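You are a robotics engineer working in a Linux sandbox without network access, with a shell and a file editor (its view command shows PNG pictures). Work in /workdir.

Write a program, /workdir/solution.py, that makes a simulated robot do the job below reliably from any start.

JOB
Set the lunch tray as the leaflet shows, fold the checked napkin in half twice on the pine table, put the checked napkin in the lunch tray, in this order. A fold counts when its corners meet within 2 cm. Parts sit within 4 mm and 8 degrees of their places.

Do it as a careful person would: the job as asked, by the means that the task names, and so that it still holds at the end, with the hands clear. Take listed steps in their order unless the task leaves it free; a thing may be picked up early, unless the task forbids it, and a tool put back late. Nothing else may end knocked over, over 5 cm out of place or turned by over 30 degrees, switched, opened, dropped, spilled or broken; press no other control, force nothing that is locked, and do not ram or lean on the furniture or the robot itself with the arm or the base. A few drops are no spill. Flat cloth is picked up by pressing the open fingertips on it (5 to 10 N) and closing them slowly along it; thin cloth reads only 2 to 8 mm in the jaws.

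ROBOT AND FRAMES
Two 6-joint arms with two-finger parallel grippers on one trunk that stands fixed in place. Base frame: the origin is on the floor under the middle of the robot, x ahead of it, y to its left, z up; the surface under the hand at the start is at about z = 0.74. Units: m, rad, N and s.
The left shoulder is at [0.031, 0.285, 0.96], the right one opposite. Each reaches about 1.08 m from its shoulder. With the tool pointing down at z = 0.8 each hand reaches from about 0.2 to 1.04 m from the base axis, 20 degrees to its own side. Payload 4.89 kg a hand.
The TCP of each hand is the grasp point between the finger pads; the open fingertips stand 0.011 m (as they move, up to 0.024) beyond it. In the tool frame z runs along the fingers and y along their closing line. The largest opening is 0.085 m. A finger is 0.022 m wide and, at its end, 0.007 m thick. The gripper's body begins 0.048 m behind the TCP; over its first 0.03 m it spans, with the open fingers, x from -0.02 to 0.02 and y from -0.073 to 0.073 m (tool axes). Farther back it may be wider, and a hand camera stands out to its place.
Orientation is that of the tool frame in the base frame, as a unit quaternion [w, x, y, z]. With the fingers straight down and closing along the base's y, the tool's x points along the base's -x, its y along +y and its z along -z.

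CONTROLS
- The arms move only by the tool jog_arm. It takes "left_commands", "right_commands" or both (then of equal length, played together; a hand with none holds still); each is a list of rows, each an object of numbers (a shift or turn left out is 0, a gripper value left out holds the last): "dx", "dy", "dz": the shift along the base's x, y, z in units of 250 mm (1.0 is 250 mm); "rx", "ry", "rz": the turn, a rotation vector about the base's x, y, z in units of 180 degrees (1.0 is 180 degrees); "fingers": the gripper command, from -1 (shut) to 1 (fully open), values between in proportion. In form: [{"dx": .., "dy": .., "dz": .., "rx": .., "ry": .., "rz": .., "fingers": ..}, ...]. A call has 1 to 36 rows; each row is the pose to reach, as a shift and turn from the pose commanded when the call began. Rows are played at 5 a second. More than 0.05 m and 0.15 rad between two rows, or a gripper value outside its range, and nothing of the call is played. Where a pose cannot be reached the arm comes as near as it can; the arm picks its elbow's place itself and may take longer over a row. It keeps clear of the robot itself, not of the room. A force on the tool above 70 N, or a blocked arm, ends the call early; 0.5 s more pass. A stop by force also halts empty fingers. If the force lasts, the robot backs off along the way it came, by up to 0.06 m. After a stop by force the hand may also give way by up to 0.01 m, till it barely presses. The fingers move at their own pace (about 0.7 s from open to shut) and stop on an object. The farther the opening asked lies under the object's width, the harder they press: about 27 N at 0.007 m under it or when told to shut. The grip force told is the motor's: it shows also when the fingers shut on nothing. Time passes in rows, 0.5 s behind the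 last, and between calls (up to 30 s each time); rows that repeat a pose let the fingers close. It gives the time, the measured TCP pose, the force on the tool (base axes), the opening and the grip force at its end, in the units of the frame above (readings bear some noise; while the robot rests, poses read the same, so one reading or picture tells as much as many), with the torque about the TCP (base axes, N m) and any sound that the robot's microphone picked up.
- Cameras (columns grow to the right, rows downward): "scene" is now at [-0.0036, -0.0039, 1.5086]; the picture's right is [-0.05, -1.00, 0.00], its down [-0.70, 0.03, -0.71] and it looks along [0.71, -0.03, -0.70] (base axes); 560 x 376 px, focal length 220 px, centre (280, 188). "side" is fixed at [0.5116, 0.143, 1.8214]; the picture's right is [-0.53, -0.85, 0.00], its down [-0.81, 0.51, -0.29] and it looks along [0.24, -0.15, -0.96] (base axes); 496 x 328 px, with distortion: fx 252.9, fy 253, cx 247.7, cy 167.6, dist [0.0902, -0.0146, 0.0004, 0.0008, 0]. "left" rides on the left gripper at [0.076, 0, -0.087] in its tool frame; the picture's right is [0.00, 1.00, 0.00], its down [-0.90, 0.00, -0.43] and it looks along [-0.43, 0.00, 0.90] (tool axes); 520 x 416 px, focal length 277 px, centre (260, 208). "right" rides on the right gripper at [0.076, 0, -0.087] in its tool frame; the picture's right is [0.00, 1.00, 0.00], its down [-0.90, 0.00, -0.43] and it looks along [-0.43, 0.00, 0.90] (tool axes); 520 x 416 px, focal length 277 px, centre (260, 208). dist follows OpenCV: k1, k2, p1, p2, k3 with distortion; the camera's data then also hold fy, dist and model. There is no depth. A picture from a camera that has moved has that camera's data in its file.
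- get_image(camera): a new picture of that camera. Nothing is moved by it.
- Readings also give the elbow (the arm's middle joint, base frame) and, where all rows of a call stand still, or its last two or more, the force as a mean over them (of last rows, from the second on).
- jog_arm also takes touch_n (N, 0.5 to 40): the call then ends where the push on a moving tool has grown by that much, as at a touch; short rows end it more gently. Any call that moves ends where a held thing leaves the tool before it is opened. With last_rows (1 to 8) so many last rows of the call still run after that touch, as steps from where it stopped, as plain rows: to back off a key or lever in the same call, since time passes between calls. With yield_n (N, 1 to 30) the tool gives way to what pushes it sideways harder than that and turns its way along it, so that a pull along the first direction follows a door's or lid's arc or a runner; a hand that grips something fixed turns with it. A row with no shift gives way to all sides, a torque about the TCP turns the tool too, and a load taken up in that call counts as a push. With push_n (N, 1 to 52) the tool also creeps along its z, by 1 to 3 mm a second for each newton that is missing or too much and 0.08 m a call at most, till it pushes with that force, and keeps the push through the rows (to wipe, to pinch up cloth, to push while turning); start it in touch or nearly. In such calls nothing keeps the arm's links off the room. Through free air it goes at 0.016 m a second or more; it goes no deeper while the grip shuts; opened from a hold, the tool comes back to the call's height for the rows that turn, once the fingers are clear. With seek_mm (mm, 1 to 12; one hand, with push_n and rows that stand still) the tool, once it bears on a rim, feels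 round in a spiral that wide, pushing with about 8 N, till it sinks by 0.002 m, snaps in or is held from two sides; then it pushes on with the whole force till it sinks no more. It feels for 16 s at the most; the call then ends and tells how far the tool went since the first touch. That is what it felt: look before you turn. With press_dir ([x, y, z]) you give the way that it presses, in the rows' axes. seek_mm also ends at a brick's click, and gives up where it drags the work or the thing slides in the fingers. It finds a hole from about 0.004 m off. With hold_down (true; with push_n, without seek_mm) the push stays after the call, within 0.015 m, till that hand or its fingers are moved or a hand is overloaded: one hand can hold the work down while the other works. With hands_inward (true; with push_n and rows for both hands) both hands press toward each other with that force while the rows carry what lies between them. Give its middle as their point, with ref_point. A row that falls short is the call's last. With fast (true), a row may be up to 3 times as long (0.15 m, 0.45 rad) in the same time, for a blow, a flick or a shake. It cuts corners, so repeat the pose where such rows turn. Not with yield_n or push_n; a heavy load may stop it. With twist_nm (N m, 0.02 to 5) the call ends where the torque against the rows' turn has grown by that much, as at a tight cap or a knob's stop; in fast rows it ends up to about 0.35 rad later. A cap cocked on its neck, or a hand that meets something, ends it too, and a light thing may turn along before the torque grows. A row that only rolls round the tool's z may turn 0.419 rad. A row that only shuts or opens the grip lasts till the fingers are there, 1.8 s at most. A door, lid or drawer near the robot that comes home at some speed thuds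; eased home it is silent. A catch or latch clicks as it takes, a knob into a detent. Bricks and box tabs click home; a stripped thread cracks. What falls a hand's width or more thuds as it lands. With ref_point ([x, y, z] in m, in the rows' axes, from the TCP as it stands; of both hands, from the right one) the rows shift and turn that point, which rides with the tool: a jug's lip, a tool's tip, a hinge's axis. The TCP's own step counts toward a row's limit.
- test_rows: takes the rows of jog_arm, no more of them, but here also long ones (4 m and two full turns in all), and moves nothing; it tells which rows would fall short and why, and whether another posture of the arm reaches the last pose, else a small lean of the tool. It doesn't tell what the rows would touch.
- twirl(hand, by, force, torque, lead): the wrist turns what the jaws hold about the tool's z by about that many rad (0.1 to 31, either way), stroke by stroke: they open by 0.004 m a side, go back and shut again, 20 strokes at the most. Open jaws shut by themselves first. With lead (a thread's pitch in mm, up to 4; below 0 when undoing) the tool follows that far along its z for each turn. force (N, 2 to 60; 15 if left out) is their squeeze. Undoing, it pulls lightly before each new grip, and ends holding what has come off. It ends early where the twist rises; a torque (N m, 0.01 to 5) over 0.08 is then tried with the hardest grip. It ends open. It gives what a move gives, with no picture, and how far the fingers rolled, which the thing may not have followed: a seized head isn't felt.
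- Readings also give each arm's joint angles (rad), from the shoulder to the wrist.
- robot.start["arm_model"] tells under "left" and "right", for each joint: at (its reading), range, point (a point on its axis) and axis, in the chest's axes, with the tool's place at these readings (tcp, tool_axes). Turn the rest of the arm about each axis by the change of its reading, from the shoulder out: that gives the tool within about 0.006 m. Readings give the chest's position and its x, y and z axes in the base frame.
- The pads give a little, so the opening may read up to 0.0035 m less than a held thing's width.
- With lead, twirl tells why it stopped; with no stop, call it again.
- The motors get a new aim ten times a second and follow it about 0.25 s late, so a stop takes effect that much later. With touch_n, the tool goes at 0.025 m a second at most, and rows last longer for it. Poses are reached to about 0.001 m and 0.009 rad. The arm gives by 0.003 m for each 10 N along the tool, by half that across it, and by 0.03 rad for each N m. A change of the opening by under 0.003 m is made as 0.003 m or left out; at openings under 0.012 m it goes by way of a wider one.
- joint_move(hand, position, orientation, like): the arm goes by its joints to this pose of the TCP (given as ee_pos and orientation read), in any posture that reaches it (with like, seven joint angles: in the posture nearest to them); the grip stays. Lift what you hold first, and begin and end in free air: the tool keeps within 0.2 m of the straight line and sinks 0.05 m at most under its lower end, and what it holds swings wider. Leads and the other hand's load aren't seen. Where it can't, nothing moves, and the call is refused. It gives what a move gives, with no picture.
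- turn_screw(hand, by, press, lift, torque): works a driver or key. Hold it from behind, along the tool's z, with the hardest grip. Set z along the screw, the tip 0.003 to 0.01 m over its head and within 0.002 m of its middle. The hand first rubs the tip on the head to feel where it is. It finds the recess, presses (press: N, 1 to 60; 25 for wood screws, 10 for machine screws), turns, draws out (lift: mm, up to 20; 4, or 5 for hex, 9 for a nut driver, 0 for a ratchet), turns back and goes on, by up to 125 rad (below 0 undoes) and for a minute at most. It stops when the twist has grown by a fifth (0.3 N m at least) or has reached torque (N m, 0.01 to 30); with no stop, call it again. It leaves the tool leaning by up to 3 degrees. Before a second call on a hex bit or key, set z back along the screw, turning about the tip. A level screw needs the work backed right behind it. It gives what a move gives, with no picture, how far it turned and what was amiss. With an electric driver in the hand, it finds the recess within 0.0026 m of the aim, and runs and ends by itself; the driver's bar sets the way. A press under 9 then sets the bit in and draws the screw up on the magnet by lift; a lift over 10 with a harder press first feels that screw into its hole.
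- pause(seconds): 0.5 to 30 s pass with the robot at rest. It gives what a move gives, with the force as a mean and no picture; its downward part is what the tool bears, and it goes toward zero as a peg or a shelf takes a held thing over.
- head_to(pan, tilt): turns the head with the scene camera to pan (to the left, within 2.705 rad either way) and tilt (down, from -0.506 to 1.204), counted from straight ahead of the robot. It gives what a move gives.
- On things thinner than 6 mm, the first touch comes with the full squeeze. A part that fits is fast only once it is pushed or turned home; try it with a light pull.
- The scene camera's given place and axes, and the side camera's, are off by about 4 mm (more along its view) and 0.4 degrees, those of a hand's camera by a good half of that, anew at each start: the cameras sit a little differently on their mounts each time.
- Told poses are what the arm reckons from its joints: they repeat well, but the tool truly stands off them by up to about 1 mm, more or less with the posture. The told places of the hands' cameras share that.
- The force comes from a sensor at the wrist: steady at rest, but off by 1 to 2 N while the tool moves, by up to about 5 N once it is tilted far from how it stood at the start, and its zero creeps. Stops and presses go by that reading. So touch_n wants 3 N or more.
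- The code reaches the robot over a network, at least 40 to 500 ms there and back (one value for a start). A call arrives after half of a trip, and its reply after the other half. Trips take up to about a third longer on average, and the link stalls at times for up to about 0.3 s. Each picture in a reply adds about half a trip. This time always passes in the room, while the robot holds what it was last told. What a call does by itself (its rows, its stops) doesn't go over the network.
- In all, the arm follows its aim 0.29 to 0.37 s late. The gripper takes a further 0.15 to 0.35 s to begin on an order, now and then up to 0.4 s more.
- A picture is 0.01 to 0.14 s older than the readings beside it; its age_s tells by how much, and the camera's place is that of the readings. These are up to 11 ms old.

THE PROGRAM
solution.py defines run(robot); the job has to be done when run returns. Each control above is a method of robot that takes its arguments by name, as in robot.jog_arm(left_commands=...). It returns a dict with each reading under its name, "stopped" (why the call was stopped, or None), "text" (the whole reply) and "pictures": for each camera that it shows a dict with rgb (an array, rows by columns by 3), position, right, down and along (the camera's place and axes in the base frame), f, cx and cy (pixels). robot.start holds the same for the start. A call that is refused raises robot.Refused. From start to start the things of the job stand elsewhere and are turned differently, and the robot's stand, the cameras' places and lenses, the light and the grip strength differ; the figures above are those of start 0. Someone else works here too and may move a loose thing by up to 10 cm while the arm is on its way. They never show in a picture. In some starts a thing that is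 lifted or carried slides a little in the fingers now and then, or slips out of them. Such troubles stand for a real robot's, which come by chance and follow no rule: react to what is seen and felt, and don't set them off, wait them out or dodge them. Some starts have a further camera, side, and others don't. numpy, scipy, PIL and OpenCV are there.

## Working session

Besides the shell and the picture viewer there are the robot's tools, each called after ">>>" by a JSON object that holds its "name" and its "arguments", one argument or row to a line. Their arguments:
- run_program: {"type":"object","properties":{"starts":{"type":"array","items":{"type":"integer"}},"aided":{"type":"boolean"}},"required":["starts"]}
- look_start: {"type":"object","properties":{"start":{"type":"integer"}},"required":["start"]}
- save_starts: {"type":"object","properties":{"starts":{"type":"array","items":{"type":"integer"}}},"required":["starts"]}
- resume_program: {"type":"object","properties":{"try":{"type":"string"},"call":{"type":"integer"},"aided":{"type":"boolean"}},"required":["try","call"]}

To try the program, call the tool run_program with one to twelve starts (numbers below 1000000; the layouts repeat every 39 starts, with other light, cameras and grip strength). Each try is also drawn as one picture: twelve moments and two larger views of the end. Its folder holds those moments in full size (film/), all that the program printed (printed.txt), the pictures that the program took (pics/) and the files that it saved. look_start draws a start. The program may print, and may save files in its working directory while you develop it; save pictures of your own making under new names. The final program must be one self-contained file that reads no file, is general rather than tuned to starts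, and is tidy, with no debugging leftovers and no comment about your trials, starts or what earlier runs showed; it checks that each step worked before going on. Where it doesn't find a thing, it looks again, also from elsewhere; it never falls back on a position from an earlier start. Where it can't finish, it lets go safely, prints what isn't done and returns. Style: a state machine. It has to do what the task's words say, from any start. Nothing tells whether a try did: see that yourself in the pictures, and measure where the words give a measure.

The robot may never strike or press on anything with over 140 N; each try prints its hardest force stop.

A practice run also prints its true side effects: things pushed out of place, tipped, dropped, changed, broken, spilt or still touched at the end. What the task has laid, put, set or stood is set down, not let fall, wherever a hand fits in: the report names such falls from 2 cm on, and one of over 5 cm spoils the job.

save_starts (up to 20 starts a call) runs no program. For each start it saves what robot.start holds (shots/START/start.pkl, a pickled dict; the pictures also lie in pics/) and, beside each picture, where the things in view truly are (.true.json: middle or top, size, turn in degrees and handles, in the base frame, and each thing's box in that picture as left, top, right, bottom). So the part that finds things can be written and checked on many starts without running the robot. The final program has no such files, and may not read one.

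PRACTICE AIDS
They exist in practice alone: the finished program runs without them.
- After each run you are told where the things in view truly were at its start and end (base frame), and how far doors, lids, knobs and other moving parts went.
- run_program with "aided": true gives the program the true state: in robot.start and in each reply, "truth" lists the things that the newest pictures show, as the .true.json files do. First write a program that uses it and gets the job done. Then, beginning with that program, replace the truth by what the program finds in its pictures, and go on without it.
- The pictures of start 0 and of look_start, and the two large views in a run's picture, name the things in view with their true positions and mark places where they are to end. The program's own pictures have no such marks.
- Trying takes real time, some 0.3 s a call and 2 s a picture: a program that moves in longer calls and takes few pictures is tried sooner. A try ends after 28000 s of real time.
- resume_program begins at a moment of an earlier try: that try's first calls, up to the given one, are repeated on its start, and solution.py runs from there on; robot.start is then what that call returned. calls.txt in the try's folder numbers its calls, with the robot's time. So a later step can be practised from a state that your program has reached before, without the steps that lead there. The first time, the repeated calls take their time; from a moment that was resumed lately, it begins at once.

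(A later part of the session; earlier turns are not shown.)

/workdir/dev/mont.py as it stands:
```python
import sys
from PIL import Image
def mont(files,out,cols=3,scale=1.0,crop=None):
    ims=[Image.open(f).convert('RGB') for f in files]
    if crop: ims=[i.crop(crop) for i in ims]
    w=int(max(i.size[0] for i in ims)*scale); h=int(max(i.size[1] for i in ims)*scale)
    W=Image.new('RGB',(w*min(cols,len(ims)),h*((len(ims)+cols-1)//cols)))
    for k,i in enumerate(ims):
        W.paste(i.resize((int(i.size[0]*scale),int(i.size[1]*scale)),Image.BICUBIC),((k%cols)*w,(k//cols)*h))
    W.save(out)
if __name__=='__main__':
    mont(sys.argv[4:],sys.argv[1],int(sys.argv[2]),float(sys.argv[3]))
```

>>> {"name": "run_program", "arguments": {
  "starts": [3011,26,9,30,4001,4002,4003,4004,4005,4006,4007,4008],
  "aided": true
}}

```text
start 3011: the program ran to its end; ended at 111 s after 36 calls; force stops 0; side effects: none; picture: runs/058_start3011/film.png
truly, at the start (base frame, m): olive jar middle [0.846, -0.286, 0.766], turned 148.0 degrees; tiramisu jar middle [0.658, 0.0, 0.771], turned -97.0 degrees; small glass middle [0.692, -0.254, 0.777], turned 95.0 degrees; lemonade bottle middle [0.729, -0.342, 0.809], turned -99.0 degrees; salt cellar middle [0.943, -0.252, 0.768], turned -84.0 degrees; pepper pot middle [0.605, -0.19, 0.768], turned 132.0 degrees; checked napkin middle [0.782, 0.301, 0.74], its own corners [[0.617, 0.468, 0.741], [0.616, 0.145, 0.741], [0.939, 0.139, 0.741], [0.939, 0.462, 0.741]], 100% lying open; pine table top [0.942, 0.18, 0.74], turned -90.0 degrees; lunch tray top [0.813, -0.023, 0.746], turned -90.0 degrees; lunch tray middle [0.844, -0.045, 0.754], turned -90.0 degrees
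truly, at the end (base frame, m): olive jar middle [0.846, -0.286, 0.766], turned 148.0 degrees; tiramisu jar middle [0.658, 0.0, 0.771], turned -97.0 degrees; small glass middle [0.692, -0.254, 0.777], turned 95.0 degrees; lemonade bottle middle [0.729, -0.342, 0.809], turned -99.0 degrees; salt cellar middle [0.943, -0.252, 0.768], turned -84.0 degrees; pepper pot middle [0.605, -0.19, 0.768], turned 132.0 degrees; checked napkin middle [0.744, 0.343, 0.747], its own corners [[0.913, 0.346, 0.741], [0.594, 0.323, 0.74], [0.593, 0.314, 0.741], [0.902, 0.34, 0.741]], 26% lying open; pine table top [0.942, 0.18, 0.74], turned -90.0 degrees; lunch tray top [0.813, -0.023, 0.746], turned -90.0 degrees; leaflet middle [1.142, 0.246, 0.873], turned -89.0 degrees

start 26: the program ran to its end; ended at 234 s after 72 calls; force stops 0; side effects: none; picture: runs/058_start26/film.png
truly, at the start (base frame, m): olive jar middle [0.638, -0.202, 0.766], turned 24.0 degrees; tiramisu jar middle [0.688, -0.379, 0.771], turned 71.0 degrees; small glass middle [0.737, -0.522, 0.777], turned 144.0 degrees; lemonade bottle middle [0.991, -0.396, 0.809], turned 11.0 degrees; salt cellar middle [0.668, -0.488, 0.768], turned -6.0 degrees; pepper pot middle [0.865, -0.37, 0.768], turned 49.0 degrees; checked napkin middle [0.815, 0.164, 0.74], its own corners [[0.669, 0.35, 0.741], [0.633, 0.029, 0.741], [0.953, -0.014, 0.741], [0.989, 0.307, 0.741]], 100% lying open; pine table top [0.942, 0.03, 0.74], turned -90.0 degrees; lunch tray top [0.813, -0.173, 0.746], turned -90.0 degrees; lunch tray middle [0.844, -0.195, 0.754], turned -90.0 degrees
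truly, at the end (base frame, m): olive jar middle [0.638, -0.202, 0.766], turned 24.0 degrees; tiramisu jar middle [0.688, -0.379, 0.771], turned 71.0 degrees; small glass middle [0.737, -0.522, 0.777], turned 144.0 degrees; lemonade bottle middle [0.991, -0.396, 0.809], turned 11.0 degrees; salt cellar middle [0.668, -0.488, 0.768], turned -6.0 degrees; pepper pot middle [0.865, -0.37, 0.768], turned 49.0 degrees; checked napkin middle [0.813, -0.173, 0.749], its own corners [[0.736, -0.256, 0.747], [0.735, -0.254, 0.748], [0.738, -0.253, 0.75], [0.746, -0.248, 0.747]], 26% lying open; pine table top [0.942, 0.03, 0.74], turned -90.0 degrees; lunch tray top [0.813, -0.173, 0.746], turned -90.0 degrees; lunch tray middle [0.844, -0.195, 0.754], turned -90.0 degrees

start 9: the program ran to its end; ended at 225 s after 72 calls; force stops 0; side effects: none; picture: runs/058_start9/film.png
truly, at the start (base frame, m): olive jar middle [0.665, -0.434, 0.766], turned 159.0 degrees; tiramisu jar middle [0.646, -0.243, 0.771], turned -2.0 degrees; small glass middle [0.723, -0.342, 0.777], turned 23.0 degrees; lemonade bottle middle [0.862, -0.354, 0.809], turned -94.0 degrees; salt cellar middle [0.936, -0.471, 0.768], turned -146.0 degrees; pepper pot middle [0.649, -0.147, 0.768], turned -162.0 degrees; checked napkin middle [0.773, 0.223, 0.74], its own corners [[0.61, 0.392, 0.741], [0.605, 0.07, 0.741], [0.928, 0.059, 0.741], [0.932, 0.382, 0.741]], 100% lying open; pine table top [0.942, 0.08, 0.74], turned -90.0 degrees; lunch tray top [0.813, -0.123, 0.746], turned -90.0 degrees; lunch tray middle [0.844, -0.145, 0.754], turned -90.0 degrees
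truly, at the end (base frame, m): olive jar middle [0.665, -0.434, 0.766], turned 159.0 degrees; tiramisu jar middle [0.646, -0.243, 0.771], turned -2.0 degrees; small glass middle [0.723, -0.342, 0.777], turned 23.0 degrees; lemonade bottle middle [0.862, -0.354, 0.809], turned -94.0 degrees; salt cellar middle [0.936, -0.471, 0.768], turned -146.0 degrees; pepper pot middle [0.649, -0.147, 0.768], turned -162.0 degrees; checked napkin middle [0.809, -0.121, 0.749], its own corners [[0.727, -0.205, 0.748], [0.737, -0.204, 0.749], [0.739, -0.201, 0.75], [0.739, -0.198, 0.747]], 27% lying open; pine table top [0.942, 0.08, 0.74], turned -90.0 degrees; lunch tray top [0.813, -0.123, 0.746], turned -90.0 degrees; lunch tray middle [0.844, -0.145, 0.754], turned -90.0 degrees

start 30: the program ran to its end; ended at 233 s after 82 calls; force stops 0; side effects: none; picture: runs/058_start30/film.png
truly, at the start (base frame, m): olive jar middle [0.607, -0.153, 0.766], turned -106.0 degrees; tiramisu jar middle [0.584, -0.238, 0.771], turned 163.0 degrees; small glass middle [0.678, -0.473, 0.777], turned -105.0 degrees; lemonade bottle middle [0.818, -0.486, 0.809], turned 110.0 degrees; salt cellar middle [0.626, -0.371, 0.768], turned 4.0 degrees; pepper pot middle [0.908, -0.375, 0.768], turned 63.0 degrees; checked napkin middle [0.769, 0.175, 0.74], its own corners [[0.546, 0.252, 0.741], [0.688, -0.038, 0.741], [0.981, 0.099, 0.741], [0.838, 0.389, 0.741]], 100% lying open; pine table top [0.892, 0.03, 0.74], turned -90.0 degrees; lunch tray top [0.763, -0.173, 0.746], turned -90.0 degrees; lunch tray middle [0.794, -0.195, 0.754], turned -90.0 degrees
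truly, at the end (base frame, m): olive jar middle [0.607, -0.153, 0.766], turned -106.0 degrees; tiramisu jar middle [0.584, -0.238, 0.771], turned 163.0 degrees; small glass middle [0.678, -0.473, 0.777], turned -105.0 degrees; lemonade bottle middle [0.818, -0.486, 0.809], turned 110.0 degrees; salt cellar middle [0.626, -0.371, 0.768], turned 4.0 degrees; pepper pot middle [0.908, -0.375, 0.768], turned 63.0 degrees; checked napkin middle [0.76, -0.172, 0.749], its own corners [[0.677, -0.255, 0.748], [0.685, -0.253, 0.749], [0.689, -0.253, 0.75], [0.689, -0.246, 0.747]], 27% lying open; pine table top [0.892, 0.03, 0.74], turned -90.0 degrees; lunch tray top [0.763, -0.173, 0.746], turned -90.0 degrees; lunch tray middle [0.794, -0.195, 0.754], turned -90.0 degrees

start 4001: the program ran to its end; ended at 213 s after 71 calls; force stops 0; side effects: none; picture: runs/058_start4001/film.png
truly, at the start (base frame, m): olive jar middle [0.603, -0.427, 0.766], turned -148.0 degrees; tiramisu jar middle [0.547, -0.054, 0.771], turned 22.0 degrees; small glass middle [0.655, -0.333, 0.777], turned -47.0 degrees; lemonade bottle middle [0.728, -0.435, 0.809], turned -79.0 degrees; salt cellar middle [0.855, -0.348, 0.768], turned -61.0 degrees; pepper pot middle [0.561, -0.247, 0.768], turned 19.0 degrees; checked napkin middle [0.7, 0.26, 0.74], its own corners [[0.514, 0.406, 0.741], [0.554, 0.086, 0.741], [0.875, 0.119, 0.741], [0.835, 0.44, 0.741]], 100% lying open; pine table top [0.842, 0.08, 0.74], turned -90.0 degrees; lunch tray top [0.713, -0.123, 0.746], turned -90.0 degrees; leaflet middle [1.007, 0.172, 0.873], turned -92.0 degrees; lunch tray middle [0.744, -0.145, 0.754], turned -90.0 degrees
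truly, at the end (base frame, m): olive jar middle [0.603, -0.427, 0.766], turned -148.0 degrees; tiramisu jar middle [0.546, -0.054, 0.771], turned 22.0 degrees; small glass middle [0.655, -0.333, 0.777], turned -47.0 degrees; lemonade bottle middle [0.728, -0.435, 0.809], turned -79.0 degrees; salt cellar middle [0.855, -0.348, 0.768], turned -61.0 degrees; pepper pot middle [0.561, -0.247, 0.768], turned 19.0 degrees; checked napkin middle [0.71, -0.123, 0.749], its own corners [[0.627, -0.206, 0.748], [0.636, -0.205, 0.749], [0.639, -0.202, 0.75], [0.638, -0.199, 0.747]], 27% lying open; pine table top [0.842, 0.08, 0.74], turned -90.0 degrees; lunch tray top [0.713, -0.123, 0.746], turned -90.0 degrees; lunch tray middle [0.744, -0.145, 0.754], turned -90.0 degrees

start 4002: the program ran to its end; ended at 246 s after 86 calls; force stops 0; side effects: none; picture: runs/058_start4002/film.png
truly, at the start (base frame, m): olive jar middle [0.54, -0.182, 0.766], turned 23.0 degrees; tiramisu jar middle [0.544, -0.001, 0.771], turned -44.0 degrees; small glass middle [0.655, -0.274, 0.777], turned -80.0 degrees; lemonade bottle middle [0.764, -0.302, 0.809], turned -69.0 degrees; salt cellar middle [0.544, -0.076, 0.768], turned 98.0 degrees; pepper pot middle [0.544, -0.273, 0.768], turned 139.0 degrees; checked napkin middle [0.724, 0.273, 0.74], its own corners [[0.548, 0.429, 0.741], [0.569, 0.107, 0.741], [0.891, 0.122, 0.741], [0.87, 0.444, 0.741]], 100% lying open; pine table top [0.842, 0.13, 0.74], turned -90.0 degrees; lunch tray top [0.713, -0.073, 0.746], turned -90.0 degrees; lunch tray middle [0.744, -0.095, 0.754], turned -90.0 degrees
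truly, at the end (base frame, m): olive jar middle [0.54, -0.182, 0.766], turned 23.0 degrees; tiramisu jar middle [0.544, -0.001, 0.771], turned -44.0 degrees; small glass middle [0.655, -0.274, 0.777], turned -80.0 degrees; lemonade bottle middle [0.764, -0.302, 0.809], turned -69.0 degrees; salt cellar middle [0.544, -0.076, 0.768], turned 98.0 degrees; pepper pot middle [0.544, -0.273, 0.768], turned 139.0 degrees; checked napkin middle [0.707, -0.071, 0.75], its own corners [[0.634, -0.157, 0.747], [0.634, -0.156, 0.748], [0.635, -0.157, 0.749], [0.645, -0.152, 0.747]], 27% lying open; pine table top [0.842, 0.13, 0.74], turned -90.0 degrees; lunch tray top [0.713, -0.073, 0.746], turned -90.0 degrees; lunch tray middle [0.744, -0.095, 0.754], turned -90.0 degrees

start 4003: the program ran to its end; ended at 226 s after 81 calls; force stops 0; side effects: none; picture: runs/058_start4003/film.png
truly, at the start (base frame, m): olive jar middle [0.599, -0.348, 0.766], turned -88.0 degrees; tiramisu jar middle [0.508, -0.046, 0.771], turned -168.0 degrees; small glass middle [0.555, -0.198, 0.777], turned 147.0 degrees; lemonade bottle middle [0.79, -0.288, 0.809], turned -147.0 degrees; salt cellar middle [0.784, -0.381, 0.768], turned -44.0 degrees; pepper pot middle [0.556, 0.031, 0.768], turned -38.0 degrees; checked napkin middle [0.701, 0.268, 0.74], its own corners [[0.56, 0.458, 0.741], [0.515, 0.138, 0.741], [0.834, 0.087, 0.741], [0.879, 0.407, 0.741]], 100% lying open; pine table top [0.842, 0.13, 0.74], turned -90.0 degrees; lunch tray top [0.713, -0.073, 0.746], turned -90.0 degrees; lunch tray middle [0.744, -0.095, 0.754], turned -90.0 degrees
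truly, at the end (base frame, m): olive jar middle [0.599, -0.348, 0.766], turned -88.0 degrees; tiramisu jar middle [0.508, -0.046, 0.771], turned -168.0 degrees; small glass middle [0.555, -0.198, 0.777], turned 147.0 degrees; lemonade bottle middle [0.79, -0.288, 0.809], turned -147.0 degrees; salt cellar middle [0.784, -0.381, 0.768], turned -44.0 degrees; pepper pot middle [0.556, 0.031, 0.768], turned -38.0 degrees; checked napkin middle [0.71, -0.073, 0.749], its own corners [[0.628, -0.155, 0.747], [0.632, -0.152, 0.749], [0.637, -0.152, 0.75], [0.636, -0.147, 0.747]], 27% lying open; pine table top [0.842, 0.13, 0.74], turned -90.0 degrees; lunch tray top [0.713, -0.073, 0.746], turned -90.0 degrees; lunch tray middle [0.744, -0.095, 0.754], turned -90.0 degrees

start 4004: the program ran to its end; ended at 211 s after 72 calls; force stops 0; side effects: none; picture: runs/058_start4004/film.png
truly, at the start (base frame, m): olive jar middle [0.638, -0.202, 0.766], turned 24.0 degrees; tiramisu jar middle [0.688, -0.379, 0.771], turned 71.0 degrees; small glass middle [0.737, -0.522, 0.777], turned 144.0 degrees; lemonade bottle middle [0.991, -0.396, 0.809], turned 11.0 degrees; salt cellar middle [0.668, -0.488, 0.768], turned -6.0 degrees; pepper pot middle [0.865, -0.37, 0.768], turned 49.0 degrees; checked napkin middle [0.815, 0.164, 0.74], its own corners [[0.669, 0.35, 0.741], [0.633, 0.029, 0.741], [0.953, -0.014, 0.741], [0.989, 0.307, 0.741]], 100% lying open; pine table top [0.942, 0.03, 0.74], turned -90.0 degrees; lunch tray top [0.813, -0.173, 0.746], turned -90.0 degrees; lunch tray middle [0.844, -0.195, 0.754], turned -90.0 degrees
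truly, at the end (base frame, m): olive jar middle [0.638, -0.202, 0.766], turned 24.0 degrees; tiramisu jar middle [0.688, -0.379, 0.771], turned 71.0 degrees; small glass middle [0.737, -0.522, 0.777], turned 144.0 degrees; lemonade bottle middle [0.991, -0.396, 0.809], turned 11.0 degrees; salt cellar middle [0.668, -0.488, 0.768], turned -6.0 degrees; pepper pot middle [0.865, -0.37, 0.768], turned 49.0 degrees; checked napkin middle [0.81, -0.173, 0.749], its own corners [[0.728, -0.254, 0.748], [0.735, -0.254, 0.748], [0.736, -0.254, 0.749], [0.74, -0.249, 0.747]], 27% lying open; pine table top [0.942, 0.03, 0.74], turned -90.0 degrees; lunch tray top [0.813, -0.173, 0.746], turned -90.0 degrees; lunch tray middle [0.844, -0.195, 0.754], turned -90.0 degrees

start 4005: the program ran to its end; ended at 114 s after 37 calls; force stops 0; side effects: none; picture: runs/058_start4005/film.png
truly, at the start (base frame, m): olive jar middle [0.713, -0.115, 0.766], turned -164.0 degrees; tiramisu jar middle [0.698, -0.016, 0.771], turned 145.0 degrees; small glass middle [0.697, -0.24, 0.777], turned 32.0 degrees; lemonade bottle middle [0.846, -0.501, 0.809], turned -114.0 degrees; salt cellar middle [0.976, -0.331, 0.768], turned 97.0 degrees; pepper pot middle [0.869, -0.357, 0.768], turned 64.0 degrees; checked napkin middle [0.846, 0.233, 0.74], its own corners [[0.68, 0.401, 0.741], [0.68, 0.078, 0.741], [1.002, 0.072, 0.741], [1.002, 0.395, 0.741]], 100% lying open; pine table top [0.992, 0.08, 0.74], turned -90.0 degrees; lunch tray top [0.863, -0.123, 0.746], turned -90.0 degrees; lunch tray middle [0.894, -0.145, 0.754], turned -90.0 degrees
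truly, at the end (base frame, m): olive jar middle [0.713, -0.115, 0.766], turned -164.0 degrees; tiramisu jar middle [0.698, -0.016, 0.771], turned 145.0 degrees; small glass middle [0.697, -0.24, 0.777], turned 32.0 degrees; lemonade bottle middle [0.846, -0.501, 0.809], turned -114.0 degrees; salt cellar middle [0.976, -0.331, 0.768], turned 97.0 degrees; pepper pot middle [0.869, -0.357, 0.768], turned 64.0 degrees; checked napkin middle [0.798, 0.329, 0.747], its own corners [[0.966, 0.331, 0.741], [0.647, 0.343, 0.741], [0.646, 0.327, 0.741], [0.947, 0.325, 0.741]], 28% lying open; pine table top [0.992, 0.08, 0.74], turned -90.0 degrees; lunch tray top [0.863, -0.123, 0.746], turned -90.0 degrees; leaflet middle [1.199, 0.018, 0.873], turned -80.0 degrees

start 4006: the program ran to its end; ended at 487 s after 173 calls; force stops 0; side effects: none; picture: runs/058_start4006/film.png
truly, at the start (base frame, m): olive jar middle [0.684, -0.154, 0.766], turned -79.0 degrees; tiramisu jar middle [0.688, -0.057, 0.771], turned -24.0 degrees; small glass middle [0.744, -0.418, 0.777], turned -143.0 degrees; lemonade bottle middle [0.981, -0.385, 0.809], turned 44.0 degrees; salt cellar middle [0.817, -0.462, 0.768], turned 100.0 degrees; pepper pot middle [0.714, -0.249, 0.768], turned 13.0 degrees; checked napkin middle [0.851, 0.169, 0.74], its own corners [[0.67, 0.32, 0.741], [0.699, -0.001, 0.741], [1.021, 0.022, 0.741], [0.992, 0.344, 0.741]], 100% lying open; pine table top [0.992, 0.03, 0.74], turned -90.0 degrees; lunch tray top [0.863, -0.173, 0.746], turned -90.0 degrees
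truly, at the end (base frame, m): olive jar middle [0.684, -0.154, 0.766], turned -79.0 degrees; tiramisu jar middle [0.688, -0.057, 0.771], turned -24.0 degrees; small glass middle [0.744, -0.418, 0.777], turned -143.0 degrees; lemonade bottle middle [0.981, -0.385, 0.809], turned 44.0 degrees; salt cellar middle [0.817, -0.462, 0.768], turned 100.0 degrees; pepper pot middle [0.714, -0.249, 0.768], turned 13.0 degrees; checked napkin middle [0.677, 0.047, 0.743], its own corners [[0.632, -0.037, 0.741], [0.623, -0.037, 0.729], [0.619, -0.036, 0.728], [0.622, -0.028, 0.742]], 24% lying open; pine table top [0.992, 0.03, 0.74], turned -90.0 degrees; lunch tray top [0.863, -0.173, 0.746], turned -90.0 degrees; lunch tray middle [0.894, -0.195, 0.754], turned -90.0 degrees

start 4007: the program ran to its end; ended at 368 s after 126 calls; force stops 0; side effects: none; picture: runs/058_start4007/film.png
truly, at the start (base frame, m): olive jar middle [0.62, -0.094, 0.766], turned 97.0 degrees; tiramisu jar middle [0.655, 0.077, 0.771], turned 8.0 degrees; small glass middle [0.891, -0.256, 0.777], turned 60.0 degrees; lemonade bottle middle [0.677, -0.243, 0.809], turned -126.0 degrees; salt cellar middle [0.784, -0.228, 0.768], turned 170.0 degrees; pepper pot middle [0.752, -0.359, 0.768], turned 155.0 degrees; checked napkin middle [0.785, 0.317, 0.74], its own corners [[0.624, 0.489, 0.741], [0.616, 0.166, 0.741], [0.938, 0.152, 0.741], [0.946, 0.475, 0.741]], 100% lying open; pine table top [0.942, 0.18, 0.74], turned -90.0 degrees; lunch tray top [0.813, -0.023, 0.746], turned -90.0 degrees; lunch tray middle [0.844, -0.045, 0.754], turned -90.0 degrees
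truly, at the end (base frame, m): olive jar middle [0.62, -0.094, 0.766], turned 97.0 degrees; tiramisu jar middle [0.655, 0.077, 0.771], turned 8.0 degrees; small glass middle [0.891, -0.256, 0.777], turned 60.0 degrees; lemonade bottle middle [0.677, -0.243, 0.809], turned -126.0 degrees; salt cellar middle [0.784, -0.228, 0.768], turned 170.0 degrees; pepper pot middle [0.752, -0.359, 0.768], turned 155.0 degrees; checked napkin middle [0.806, -0.016, 0.75], its own corners [[0.736, -0.102, 0.747], [0.736, -0.103, 0.748], [0.739, -0.104, 0.749], [0.748, -0.098, 0.747]], 26% lying open; pine table top [0.942, 0.18, 0.74], turned -90.0 degrees; lunch tray top [0.813, -0.023, 0.746], turned -90.0 degrees; lunch tray middle [0.844, -0.045, 0.754], turned -90.0 degrees

start 4008: the program ran to its end; ended at 232 s after 73 calls; force stops 0; side effects: none; picture: runs/058_start4008/film.png
truly, at the start (base frame, m): olive jar middle [0.607, -0.153, 0.766], turned -106.0 degrees; tiramisu jar middle [0.584, -0.238, 0.771], turned 163.0 degrees; small glass middle [0.678, -0.473, 0.777], turned -105.0 degrees; lemonade bottle middle [0.818, -0.486, 0.809], turned 110.0 degrees; salt cellar middle [0.626, -0.371, 0.768], turned 4.0 degrees; pepper pot middle [0.908, -0.376, 0.768], turned 63.0 degrees; checked napkin middle [0.769, 0.175, 0.74], its own corners [[0.546, 0.252, 0.741], [0.688, -0.038, 0.741], [0.981, 0.098, 0.741], [0.838, 0.389, 0.741]], 100% lying open; pine table top [0.892, 0.03, 0.74], turned -90.0 degrees; lunch tray top [0.763, -0.173, 0.746], turned -90.0 degrees; lunch tray middle [0.794, -0.195, 0.754], turned -90.0 degrees
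truly, at the end (base frame, m): olive jar middle [0.607, -0.153, 0.766], turned -106.0 degrees; tiramisu jar middle [0.584, -0.238, 0.771], turned 163.0 degrees; small glass middle [0.678, -0.473, 0.777], turned -105.0 degrees; lemonade bottle middle [0.818, -0.486, 0.809], turned 110.0 degrees; salt cellar middle [0.626, -0.371, 0.768], turned 4.0 degrees; pepper pot middle [0.908, -0.376, 0.768], turned 63.0 degrees; checked napkin middle [0.76, -0.17, 0.749], its own corners [[0.679, -0.255, 0.748], [0.688, -0.253, 0.748], [0.691, -0.252, 0.75], [0.69, -0.247, 0.747]], 27% lying open; pine table top [0.892, 0.03, 0.74], turned -90.0 degrees; lunch tray top [0.763, -0.173, 0.746], turned -90.0 degrees; lunch tray middle [0.794, -0.195, 0.754], turned -90.0 degrees
```

```bash
cd /workdir && python3 dev/rel.py 058; python3 dev/t_pin.py 058 | cut -c1-150; for s in 3011 4005; do grep -A22 "STATE FIRST" runs/058_start$s/log.txt | cut -c1-200; done
```

```text
058_26  n1n2nUnCk
     F n-9,-18 0-3(10 6) 1-2(9 3) g40/32 |S x182 (4 -3)(3 -4)(-9 -8) z3 =14 |T x-20 (-4 3)(-3 4)(9 7) z1 =14 g40/32 |C x154 (-1 2)(2 3)(10 8) z10 =13
058_30  n1n2nUnUnCk
     F n-6,-15 0-3(12 8) 1-2(9 3) g24/35 |S x182 (-2 -3)(-3 -4)(-11 -9) z4 =14 |T x-20 (1 3)(2 4)(10 9) z3 =13 |T x-25 (1 3)(2 4)(10 9) z0 =13 g40/35 |C x145 (8 2)(12 2)(12 9) z10 =15
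058_3011  nDn1
      !!   #32 t94 l36   g0.0019 r36   g0.0019  STOP stopped in row 36 (left hand): the arm was blocked (arm near the other arm); the commanded
      !! Stopped: an arm has run into something.  Not done: stand the olive jar in its pocket; stand the tiramisu jar in its pocket; stand the small glass in its pocket; stand the
058_4001  n1n2nUnCk
     F n-5,-13 0-3(10 7) 1-2(8 3) g40/32 |S x176 (-5 -2)(-5 -5)(-8 -8) z4 =11 |T x-23 (5 1)(5 4)(8 7) z2 =11 g43/36 |C x145 (9 1)(12 4)(11 7) z10 =13
058_4002  n1n2nUnCnCk
     F n-8,-18 0-3(11 4) 1-2(10 2) g23/29 |S x178 (-4 0)(-3 -2)(-9 -5) z3 =10 |T x-23 (4 1)(3 2)(9 5) z1 =10 g96/35 |C x-23 (3 1)(1 2)(13 4) z0 =14 g49/32 |C x152 (0 1)(1 0)(11 5) z9 =12
058_4003  n1n2nUnUnCk
     F n-8,-16 0-3(9 7) 1-2(8 3) g24/27 |S x177 (-3 -3)(-5 -5)(-7 -9) z4 =11 |T x-19 (3 3)(4 5)(7 8) z3 =11 |T x-26 (3 3)(4 5)(8 8) z1 =11 g33/27 |C x146 (4 3)(9 3)(8 8) z10 =11
058_4004  n1n2nUnCk
     F n-4,-13 0-3(11 5) 1-2(9 2) g29/25 |S x182 (-3 0)(-2 -1)(-9 -5) z3 =10 |T x-21 (2 1)(1 2)(8 5) z2 =9 g44/36 |C x146 (7 0)(8 0)(12 5) z9 =13
058_4005  nDn1
      !!   #33 t98 l25   g0.0019 r25   g0.0019  STOP stopped in row 4 (left hand): the arm was blocked (arm near the other arm); the commanded 
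      !! Stopped: an arm has run into something.  Not done: stand the olive jar in its pocket; stand the tiramisu jar in its pocket; stand the small glass in its pocket; stand the
058_4006  nDn1n2nUnCnUnCnUnCnUnCnC
     F n-6,-15 0-3(9 7) 1-2(9 1) g44/32 |S x178 (0 -2)(1 -4)(-9 -7) z3 =11 |T x-26 (1 2)(-1 3)(9 6) z-5 =11 g80/116 |C x-17 (-2 1)(-6 1)(2 7) z-11 =13 |T x-16 (-2 0)(-4 1)(5 4) z-6 =13 g68/88 |C x-9 (-3 2)(-7 3)(-3 6) z-6 =14 |T x-9 (-3 2)(-6 3)(0 7) z-2 =14 g84/72 |C x-7 (-3 1)(-7 2)(-4 7) z-6 =14 |T x-8 (-3 1)(-6 2)(-1 8) z-1 =15 g56/84 |C x-7 (-4 1)(-8 1)(-4 9) z-5 =15 g68/112 |C x0 (-9 0)(-13 1)(-10 9) z2 =18
      !! Stopped: the step FIND_NAPKIN keeps failing.  Not done: stand the olive jar in its pocket; stand the tiramisu jar in its pocket; stand the small glass in its pocket; stan
058_4007  nDn1n2nUnCnCnCnCk
     F n-4,-12 0-3(9 4) 1-2(8 2) g36/40 |S x182 (-6 -2)(-5 -4)(-9 -5) z4 =10 |T x-28 (5 3)(4 4)(9 5) z-2 =10 g94/43 |C x-21 (5 -1)(5 -1)(10 4) z3 =11 g72/32 |C x-20 (3 -1)(4 -2)(12 4) z2 =13 g101/32 |C x-20 (2 -1)(4 -3)(13 5) z2 =14 g58/29 |C x154 (0 -1)(3 -2)(12 4) z9 =13
058_4008  n1n2nUnCk
     F n-8,-17 0-3(10 7) 1-2(9 2) g36/36 |S x181 (-6 -3)(-7 -4)(-9 -9) z4 =13 |T x-22 (6 3)(6 5)(8 9) z2 =12 g44/36 |C x147 (9 2)(12 3)(11 8) z10 =14
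058_9  n1n2nUnCk
     F n-3,-12 0-3(11 7) 1-2(9 4) g41/32 |S x181 (-6 -1)(-6 -4)(-9 -7) z4 =11 |T x-23 (6 1)(6 4)(9 7) z3 =11 g43/41 |C x145 (10 1)(12 4)(12 7) z10 =14
058_26 dur 9.3 L x-0.8 in8.6 R x-3.3 in15.3 hang z [40 37 38 42] res [10  6] [9 3] ['24', '29']
058_30 dur 10.3 L x1.3 in10.1 R x-0.6 in13.5 hang z [40 37 38 41] res [12  8] [9 3] ['20', '20']
STATE FIRST_FOLD 
  #26 t73 r36 [0.767, 0.1277, 0.8954] F[0.9, -0.3, 0.7] g0.0353  
  #27 t74 r2 [0.7669, 0.1278, 0.8652] F[0.5, -0.1, 0.5] g0.0353  
  #28 picture right
    still_there True
  #29 t79 l15 [0.7599, 0.4278, 0.8655] F[-0.5, -0.1, -0.3] g0.0353  
  #30 t81 l4 [0.7591, 0.4283, 0.7704] F[-0.3, -0.3, -0.4] g0.0353 r4 [0.7671, 0.1279, 0.77] F[0.5, 0.0, 0.3] g0.0353  
  #31 t86 l12 [0.7602, 0.4282, 0.7654] F[0.4, -0.3, 7.5] g0.0019 r12 [0.768, 0.1284, 0.7656] F[1.2, -0.3, 7.2] g0.0019 {'push_n': 7, 'press_dir': [0, 0, -1]} 
      nap (34 437 1) (41 114 1) (332 114 1) (322 438 1) spread 439
  #32 t94 l36 [0.8996, 0.3438, 0.9502] F[-1.1, -0.2, -0.2] g0.0019 r36 [0.5977, 0.3201, 0.9492] F[1.2, -0.3, 0.1] g0.0019  STOP stopped in row 36 (left hand): the arm was blocked (arm near the other a
      nap (331 350 39) (11 336 40) (5 318 36) (321 335 40) spread 328
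Stopped: an arm has run into something.  Not done: stand the olive jar in its pocket; stand the tiramisu jar in its pocket; stand the small glass in its pocket; stand the lemonade bottle in its pocket
  #33 t102 l36 [0.8994, 0.3438, 0.7757] F[-1.1, -0.2, -0.3] g0.0019 r36 [0.5983, 0.3195, 0.7757] F[1.1, -0.1, 1.0] g0.0019 {'touch_n': 5} 
      nap (331 345 1) (12 324 0) (11 314 0) (320 341 0) spread 321
  #34 t104 l3 [0.8994, 0.3438, 0.7758] F[-0.3, -0.4, -0.4] g0.0220 r3 [0.5983, 0.3195, 0.7758] F[0.4, 0.0, 1.0] g0.0220  
  #35 t108 l11 [0.8997, 0.344, 0.9604] F[-0.6, -0.5, -1.1] g0.0220  
  #36 t111 r11 [0.5977, 0.3201, 0.9607] F[0.5, -0.2, 0.4] g0.0220  
END
STATE FIRST_FOLD 
  #26 t70 r36 [0.8153, 0.0256, 0.8955] F[-0.7, -0.4, -0.1] g0.0353  
  #27 t72 r2 [0.8151, 0.0251, 0.8648] F[-0.6, -0.8, 0.2] g0.0353  
  #28 picture right
    still_there True
  #29 t76 l15 [0.808, 0.3248, 0.8653] F[0.2, -0.1, -0.1] g0.0347  
  #30 t78 l4 [0.8082, 0.3249, 0.77] F[-0.1, -0.3, 0.1] g0.0347 r4 [0.8154, 0.0252, 0.77] F[0.0, -0.8, 1.0] g0.0353  
  #31 t89 l12 [0.8084, 0.3245, 0.7652] F[0.6, -0.3, 7.1] g0.0019 r12 [0.8161, 0.0255, 0.7652] F[0.0, -1.1, 7.0] g0.0019 {'push_n': 7, 'press_dir': [0, 0, -1]} 
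      nap (32 337 1) (39 13 1) (331 16 1) (320 339 1) spread 439
  #32 t97 l36 [0.9469, 0.3239, 0.9504] F[-2.3, -0.1, -0.3] g0.0019 r36 [0.644, 0.3186, 0.9498] F[3.0, -1.6, -0.3] g0.0019  
      nap (333 329 41) (16 340 43) (10 323 37) (316 316 39) spread 323
  #33 t98 l25 [0.9475, 0.3229, 0.9458] F[-2.0, 0.3, -0.3] g0.0019 r25 [0.6449, 0.3197, 0.9436] F[2.6, -1.4, 0.1] g0.0019  STOP stopped in row 4 (left hand): the arm was blocked (arm near the other arm
      nap (334 326 36) (16 340 37) (11 325 31) (317 316 35) spread 323
Stopped: an arm has run into something.  Not done: stand the olive jar in its pocket; stand the tiramisu jar in its pocket; stand the small glass in its pocket; stand the lemonade bottle in its pocket
  #34 t106 l35 [0.9474, 0.3231, 0.7774] F[-1.7, -0.5, 0.7] g0.0019 r35 [0.6448, 0.3201, 0.7754] F[1.8, -1.7, 2.3] g0.0019 {'touch_n': 5} 
      nap (334 331 1) (16 345 1) (14 331 0) (316 325 1) spread 320
  #35 t108 l3 [0.9471, 0.3231, 0.7766] F[-0.1, -0.2, -0.1] g0.0220 r3 [0.6448, 0.3201, 0.7753] F[-0.2, -1.6, 0.6] g0.0220  
      nap (334 331 1) (15 343 1) (14 326 1) (315 325 1) spread 320
  #36 t112 l11 [0.9478, 0.3231, 0.9594] F[-0.1, -0.1, -0.4] g0.0220  
  #37 t114 r11 [0.6446, 0.3194, 0.9093] F[0.8, -0.9, -0.2] g0.0220  
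   SHORT ('right', array([-0.0003, -0.0003, -0.0507,  0.    ,  0.    ,  0.    ])) ['right hand out of reach, approached as far as the arm can: row 8 (row 8: the arm would meet the other arm; short by 
ENDTraceback (most recent call last):
  File "/workdir/dev/t_pin.py", line 15, in <module>
    res=naps(next(l for l in L[p:] if l.startswith('RESULT')))
             ~~~~^^^^^^^^^^^^^^^^^^^^^^^^^^^^^^^^^^^^^^^^^^^^
StopIteration
```

```bash
cd /workdir && a=$(ls runs/058_start3011/pics/*right.png | tail -1); b=$(ls runs/058_start4005/pics/*right.png | tail -1); python3 dev/mont.py tmp/m.png 2 1.4 $a $b
```

```text
(no output)
```

View /workdir/tmp/m.png

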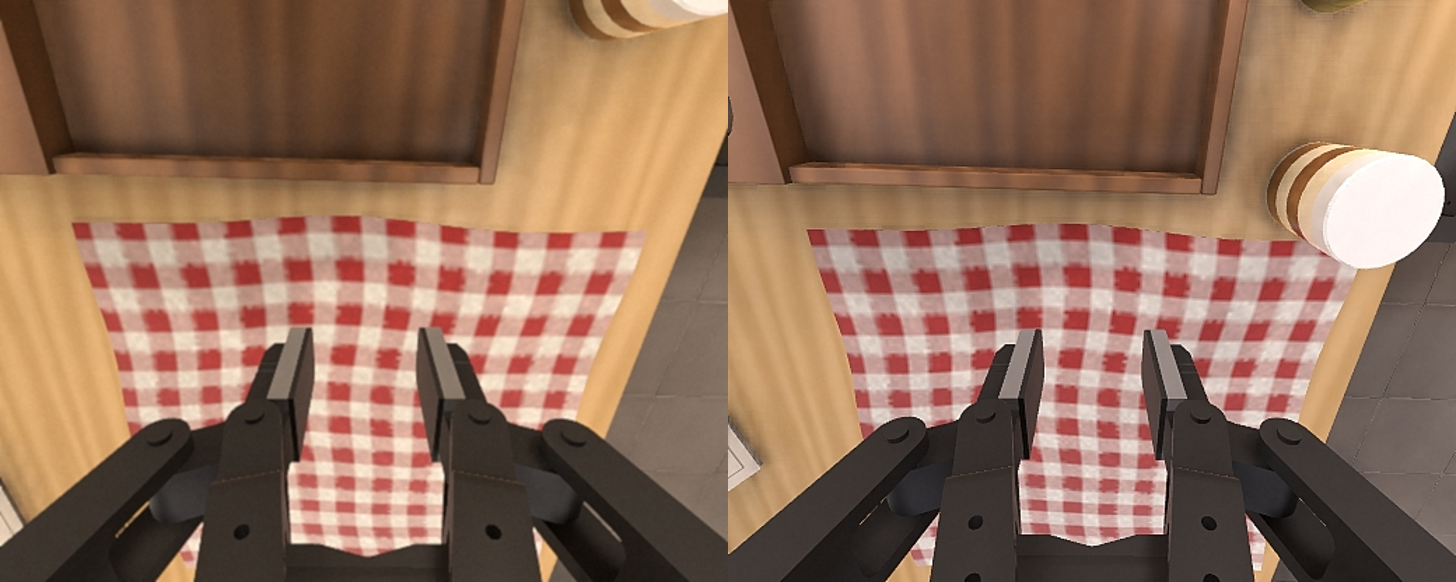

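```bash
cd /workdir && python3 dev/rel.py 042 043 044 045 046 047 049 050 051 052 2>/dev/null | grep -E "\|T" | sed -E 's/.*\|S (x[0-9]+)[^|]*/\1 /' | cut -c1-170 | tail -60
```

```text
x162 |T x-20 (-2 7)(12 7)(6 5) z17 =21 g77/35 |C x26 (21 31)(-23 16)(8 10) z-289 =135
x177 |T x-17 (-2 5)(-5 5)(9 6) z2 =14 g35/35 |C x-14 (-3 1)(-10 -2)(0 9) z-31 =22 |T x-25 (1 3)(5 0)(7 10) z-5 =15 g35/35 |C x-19 (-3 2)(-8 -1)(7 8) z-41 =18 |T x-27 (4 2
x174 |T x-22 (0 3)(0 4)(5 9) z1 =10 g46/42 |C x26 (-21 -11)(-32 -18)(-8 -12) z-739 =37
x172 |T x-25 (0 11)(0 4)(4 2) z-3 =11 g60/112 |C x-12 (-3 10)(-11 3)(9 2) z-54 =24
x177 |T x-21 (4 2)(4 2)(7 8) z3 =11 g40/32 |C x147 (7 1)(10 1)(10 8) z10 =13
x178 |T x-22 (0 2)(1 4)(8 8) z1 =11 g39/31 |C x148 (2 3)(5 4)(9 9) z10 =13
x176 |T x-20 (-1 3)(-1 3)(8 7) z2 =11 g45/36 |C x151 (2 2)(5 1)(8 7) z10 =11
x176 |T x-23 (4 3)(4 5)(9 9) z2 =13 g41/32 |C x145 (8 2)(11 3)(12 8) z10 =14
x177 |T x-20 (0 1)(-1 1)(9 5) z2 =11 g48/32 |C x149 (5 0)(6 0)(11 5) z10 =12
x175 |T x-21 (2 2)(2 7)(9 6) z2 =11 g36/32 |C x149 (5 1)(8 5)(11 5) z10 =12
x175 |T x-10 (3 2)(3 2)(6 8) z4 =10 |T x-26 (2 2)(2 2)(6 8) z-1 =10 g41/30 |C x152 (1 0)(3 0)(6 8) z10 =10
x177 |T x-18 (1 1)(1 2)(7 9) z3 =11 |T x-23 (1 1)(1 2)(7 8) z1 =11 g40/32 |C x152 (2 0)(4 0)(6 9) z10 =11
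x177 |T x-19 (2 -1)(0 1)(8 6) z2 =10 g44/40 |C x150 (7 -2)(7 -1)(11 5) z9 =12
x180 |T x-21 (4 2)(5 3)(7 11) z3 =13 g44/36 |C x150 (6 2)(9 3)(9 11) z10 =14
x178 |T x-23 (4 0)(5 3)(7 7) z3 =10 g49/38 |C x146 (6 0)(10 2)(10 8) z10 =13
```

```bash
cd /workdir && grep -A26 -m1 "STATE TURN" runs/058_start4006/log.txt | cut -c1-190; grep -A20 -m1 "STATE CARRY" runs/058_start4006/log.txt | cut -c1-190; ls runs/058_start4006/pics | grep right.png | tr '\n' ' '
```

```text
STATE TURN_NAPKIN 
  #61 t165 r11 [0.8432, -0.2208, 1.053] F[0.2, 0.1, 0.3] g0.0852  
  #62 picture right
    fitted Tray([ 0.894  -0.1954] 0.0020) 0.9768
    search_tray Tray([ 0.894  -0.1954] 0.0020)
  #63 t170 l20 [0.7237, 0.1903, 0.8433] F[-0.6, -0.8, 0.0] g0.0852  
  #64 t172 l4 [0.7238, 0.19, 0.7539] F[-1.8, 0.6, 3.3] g0.0852  
  #65 t174 l8 [0.7237, 0.19, 0.7538] F[-1.9, 0.7, 4.9] g0.0852 {'push_n': 3.5, 'press_dir': [0, 0, -1]} 
  #66 t182 l36 [0.6907, 0.0438, 0.7537] F[0.7, 1.8, 3.0] g0.0856 {'push_n': 3.5, 'press_dir': [0, 0, -1]} 
      nap (-27 -38 -2) (-26 -36 -1) (-27 -35 -1) (-18 -32 -1) spread 11
  #67 t184 l8 [0.6904, 0.0444, 0.8525] F[0.1, 0.1, -0.2] g0.0852  
      nap (-26 -38 -7) (-25 -36 -6) (-27 -35 -6) (-17 -32 -5) spread 11
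RESULT TURN_NAPKIN (-26 -38 -7) (-25 -36 -6) (-27 -35 -6) (-17 -32 -5) spread 11
STATE FIND_NAPKIN 
  #68 t188 l17 [0.4498, 0.5203, 1.0804] F[0.9, -0.1, 0.0] g0.0852  
  #69 t191 r9 [0.6244, -0.0084, 1.0137] F[0.8, 0.2, -0.4] g0.0852  
  #70 picture right
    sheet Sheet([[635, 125], [635, -36], [768, -37], [759, 126]] L0.1278 W0.1618 yaw0.001 fill0.87) 2
RESULT FIND_NAPKIN (-26 -38 -7) (-25 -36 -6) (-27 -35 -6) (-17 -32 -5) spread 11
STATE CARRY_NAPKIN 
  #71 t194 r9 [0.8429, -0.221, 1.0533] F[-0.4, 0.6, -0.3] g0.0852  
  #72 picture right
    fitted Tray([ 0.8941 -0.1951] 0.0011) 0.9746
    search_tray Tray([ 0.8941 -0.1951] 0.0011)
  #73 t202 r36 [0.6286, -0.0328, 0.9249] F[0.5, 0.3, -0.4] g0.0604  
  #74 t204 r3 [0.6288, -0.0326, 0.8826] F[-0.6, 1.0, -0.2] g0.0604  
  #75 picture right
STATE CARRY_NAPKIN 
  #71 t194 r9 [0.8429, -0.221, 1.0533] F[-0.4, 0.6, -0.3] g0.0852  
  #72 picture right
    fitted Tray([ 0.8941 -0.1951] 0.0011) 0.9746
    search_tray Tray([ 0.8941 -0.1951] 0.0011)
  #73 t202 r36 [0.6286, -0.0328, 0.9249] F[0.5, 0.3, -0.4] g0.0604  
  #74 t204 r3 [0.6288, -0.0326, 0.8826] F[-0.6, 1.0, -0.2] g0.0604  
  #75 picture right
    still_there True
  #76 t208 l17 [0.6294, 0.1221, 0.883] F[-0.8, 0.9, 0.8] g0.0604  
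  #77 t211 l13 [0.6403, 0.1021, 0.7526] F[-1.6, 1.8, 1.3] g0.0604 r13 [0.6405, -0.0127, 0.7528] F[-0.6, 1.0, -0.5] g0.0604  
      nap (-14 -38 -7) (-15 -36 -5) (-16 -35 -4) (-11 -31 -8) spread 8
  #78 t214 l7 [0.6424, 0.1017, 0.7787] F[-2.0, 1.4, 0.9] g0.0604 r7 [0.6422, -0.0126, 0.779] F[-0.6, 1.1, -1.0] g0.0604  
      nap (-13 -37 22) (-14 -35 24) (-13 -34 25) (-8 -31 18) spread 9
  #79 t216 l11 [0.6202, 0.1014, 0.7615] F[0.2, 1.7, 5.0] g0.0080 r11 [0.6194, -0.0126, 0.7595] F[1.6, 1.9, 1.7] g0.0116  
      nap (-15 -36 10) (-17 -33 14) (-19 -32 17) (-10 -26 15) spread 12
  #80 t219 l11 [0.6393, 0.1014, 0.7761] F[-1.1, 2.2, 0.5] g0.0524 r11 [0.6394, -0.0122, 0.7761] F[-0.8, 0.9, -0.2] g0.0532  
      nap (-13 -36 18) (-14 -34 21) (-17 -33 26) (-8 -27 22) spread 12
  #81 t226 l26 [0.6291, 0.1014, 0.8823] F[-0.6, 1.0, -0.2] g0.0524 r26 [0.6287, -0.0129, 0.8827] F[0.7, 0.5, -0.5] g0.0532  
      nap (-17 -36 -22) (-19 -35 -20) (-23 -35 -18) (-15 -29 -11) spread 13
RESULT CARRY_NAPKIN (-17 -36 -22) (-19 -35 -20) (-23 -35 -18) (-15 -29 -11) spread 13
000_right.png 004_right.png 006_right.png 009_right.png 011_right.png 014_right.png 018_right.png 022_right.png 034_right.png 038_right.png 059_right.png 063_right.png 069_right.png 072_right.png 081_right.png 083_right.png 093_right.png 096_right.png 099_right.png 112_right.png 114_right.png 123_right.png 125_right.png 129_right.png 141_right.png 143_right.png 152_right.png 154_right.png 158_right.png 169_right.png 171_right.png 180_right.png 182_right.png 186_right.png 197_right.png 199_right.png 203_right.png 
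```

```bash
cd /workdir && P=runs/058_start4006/pics; python3 dev/mont.py tmp/m.png 3 1.15 $P/059_right.png $P/069_right.png $P/072_right.png $P/081_right.png $P/083_right.png $P/093_right.png; grep -n "picture\|STATE" runs/058_start4006/log.txt | head -40 | tr '\n' ' '
```

```text
2:STATE SURVEY  5:  #3 picture right 9:  #5 picture right 11:  #7 picture right 13:  #9 picture right 15:  #11 picture right 23:STATE FIND_NAPKIN  27:  #14 picture right 30:STATE DRAW_NAPKIN  33:  #17 picture right 42:STATE FIND_NAPKIN  45:  #25 picture right 48:STATE FIRST_FOLD  51:  #28 picture right 76:STATE FIND_NAPKIN  79:  #43 picture right 82:STATE SECOND_FOLD  85:  #46 picture right 93:  #51 picture right 97:  #53 picture right 108:STATE FIND_NAPKIN  111:  #60 picture right 114:STATE TURN_NAPKIN  116:  #62 picture right 127:STATE FIND_NAPKIN  130:  #70 picture right 133:STATE CARRY_NAPKIN  135:  #72 picture right 140:  #75 picture right 154:STATE FIND_NAPKIN  158:  #85 picture right 161:STATE TURN_NAPKIN  163:  #87 picture right 175:STATE FIND_NAPKIN  178:  #95 picture right 181:STATE CARRY_NAPKIN  183:  #97 picture right 188:  #100 picture right 202:STATE FIND_NAPKIN  206:  #110 picture right 
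```

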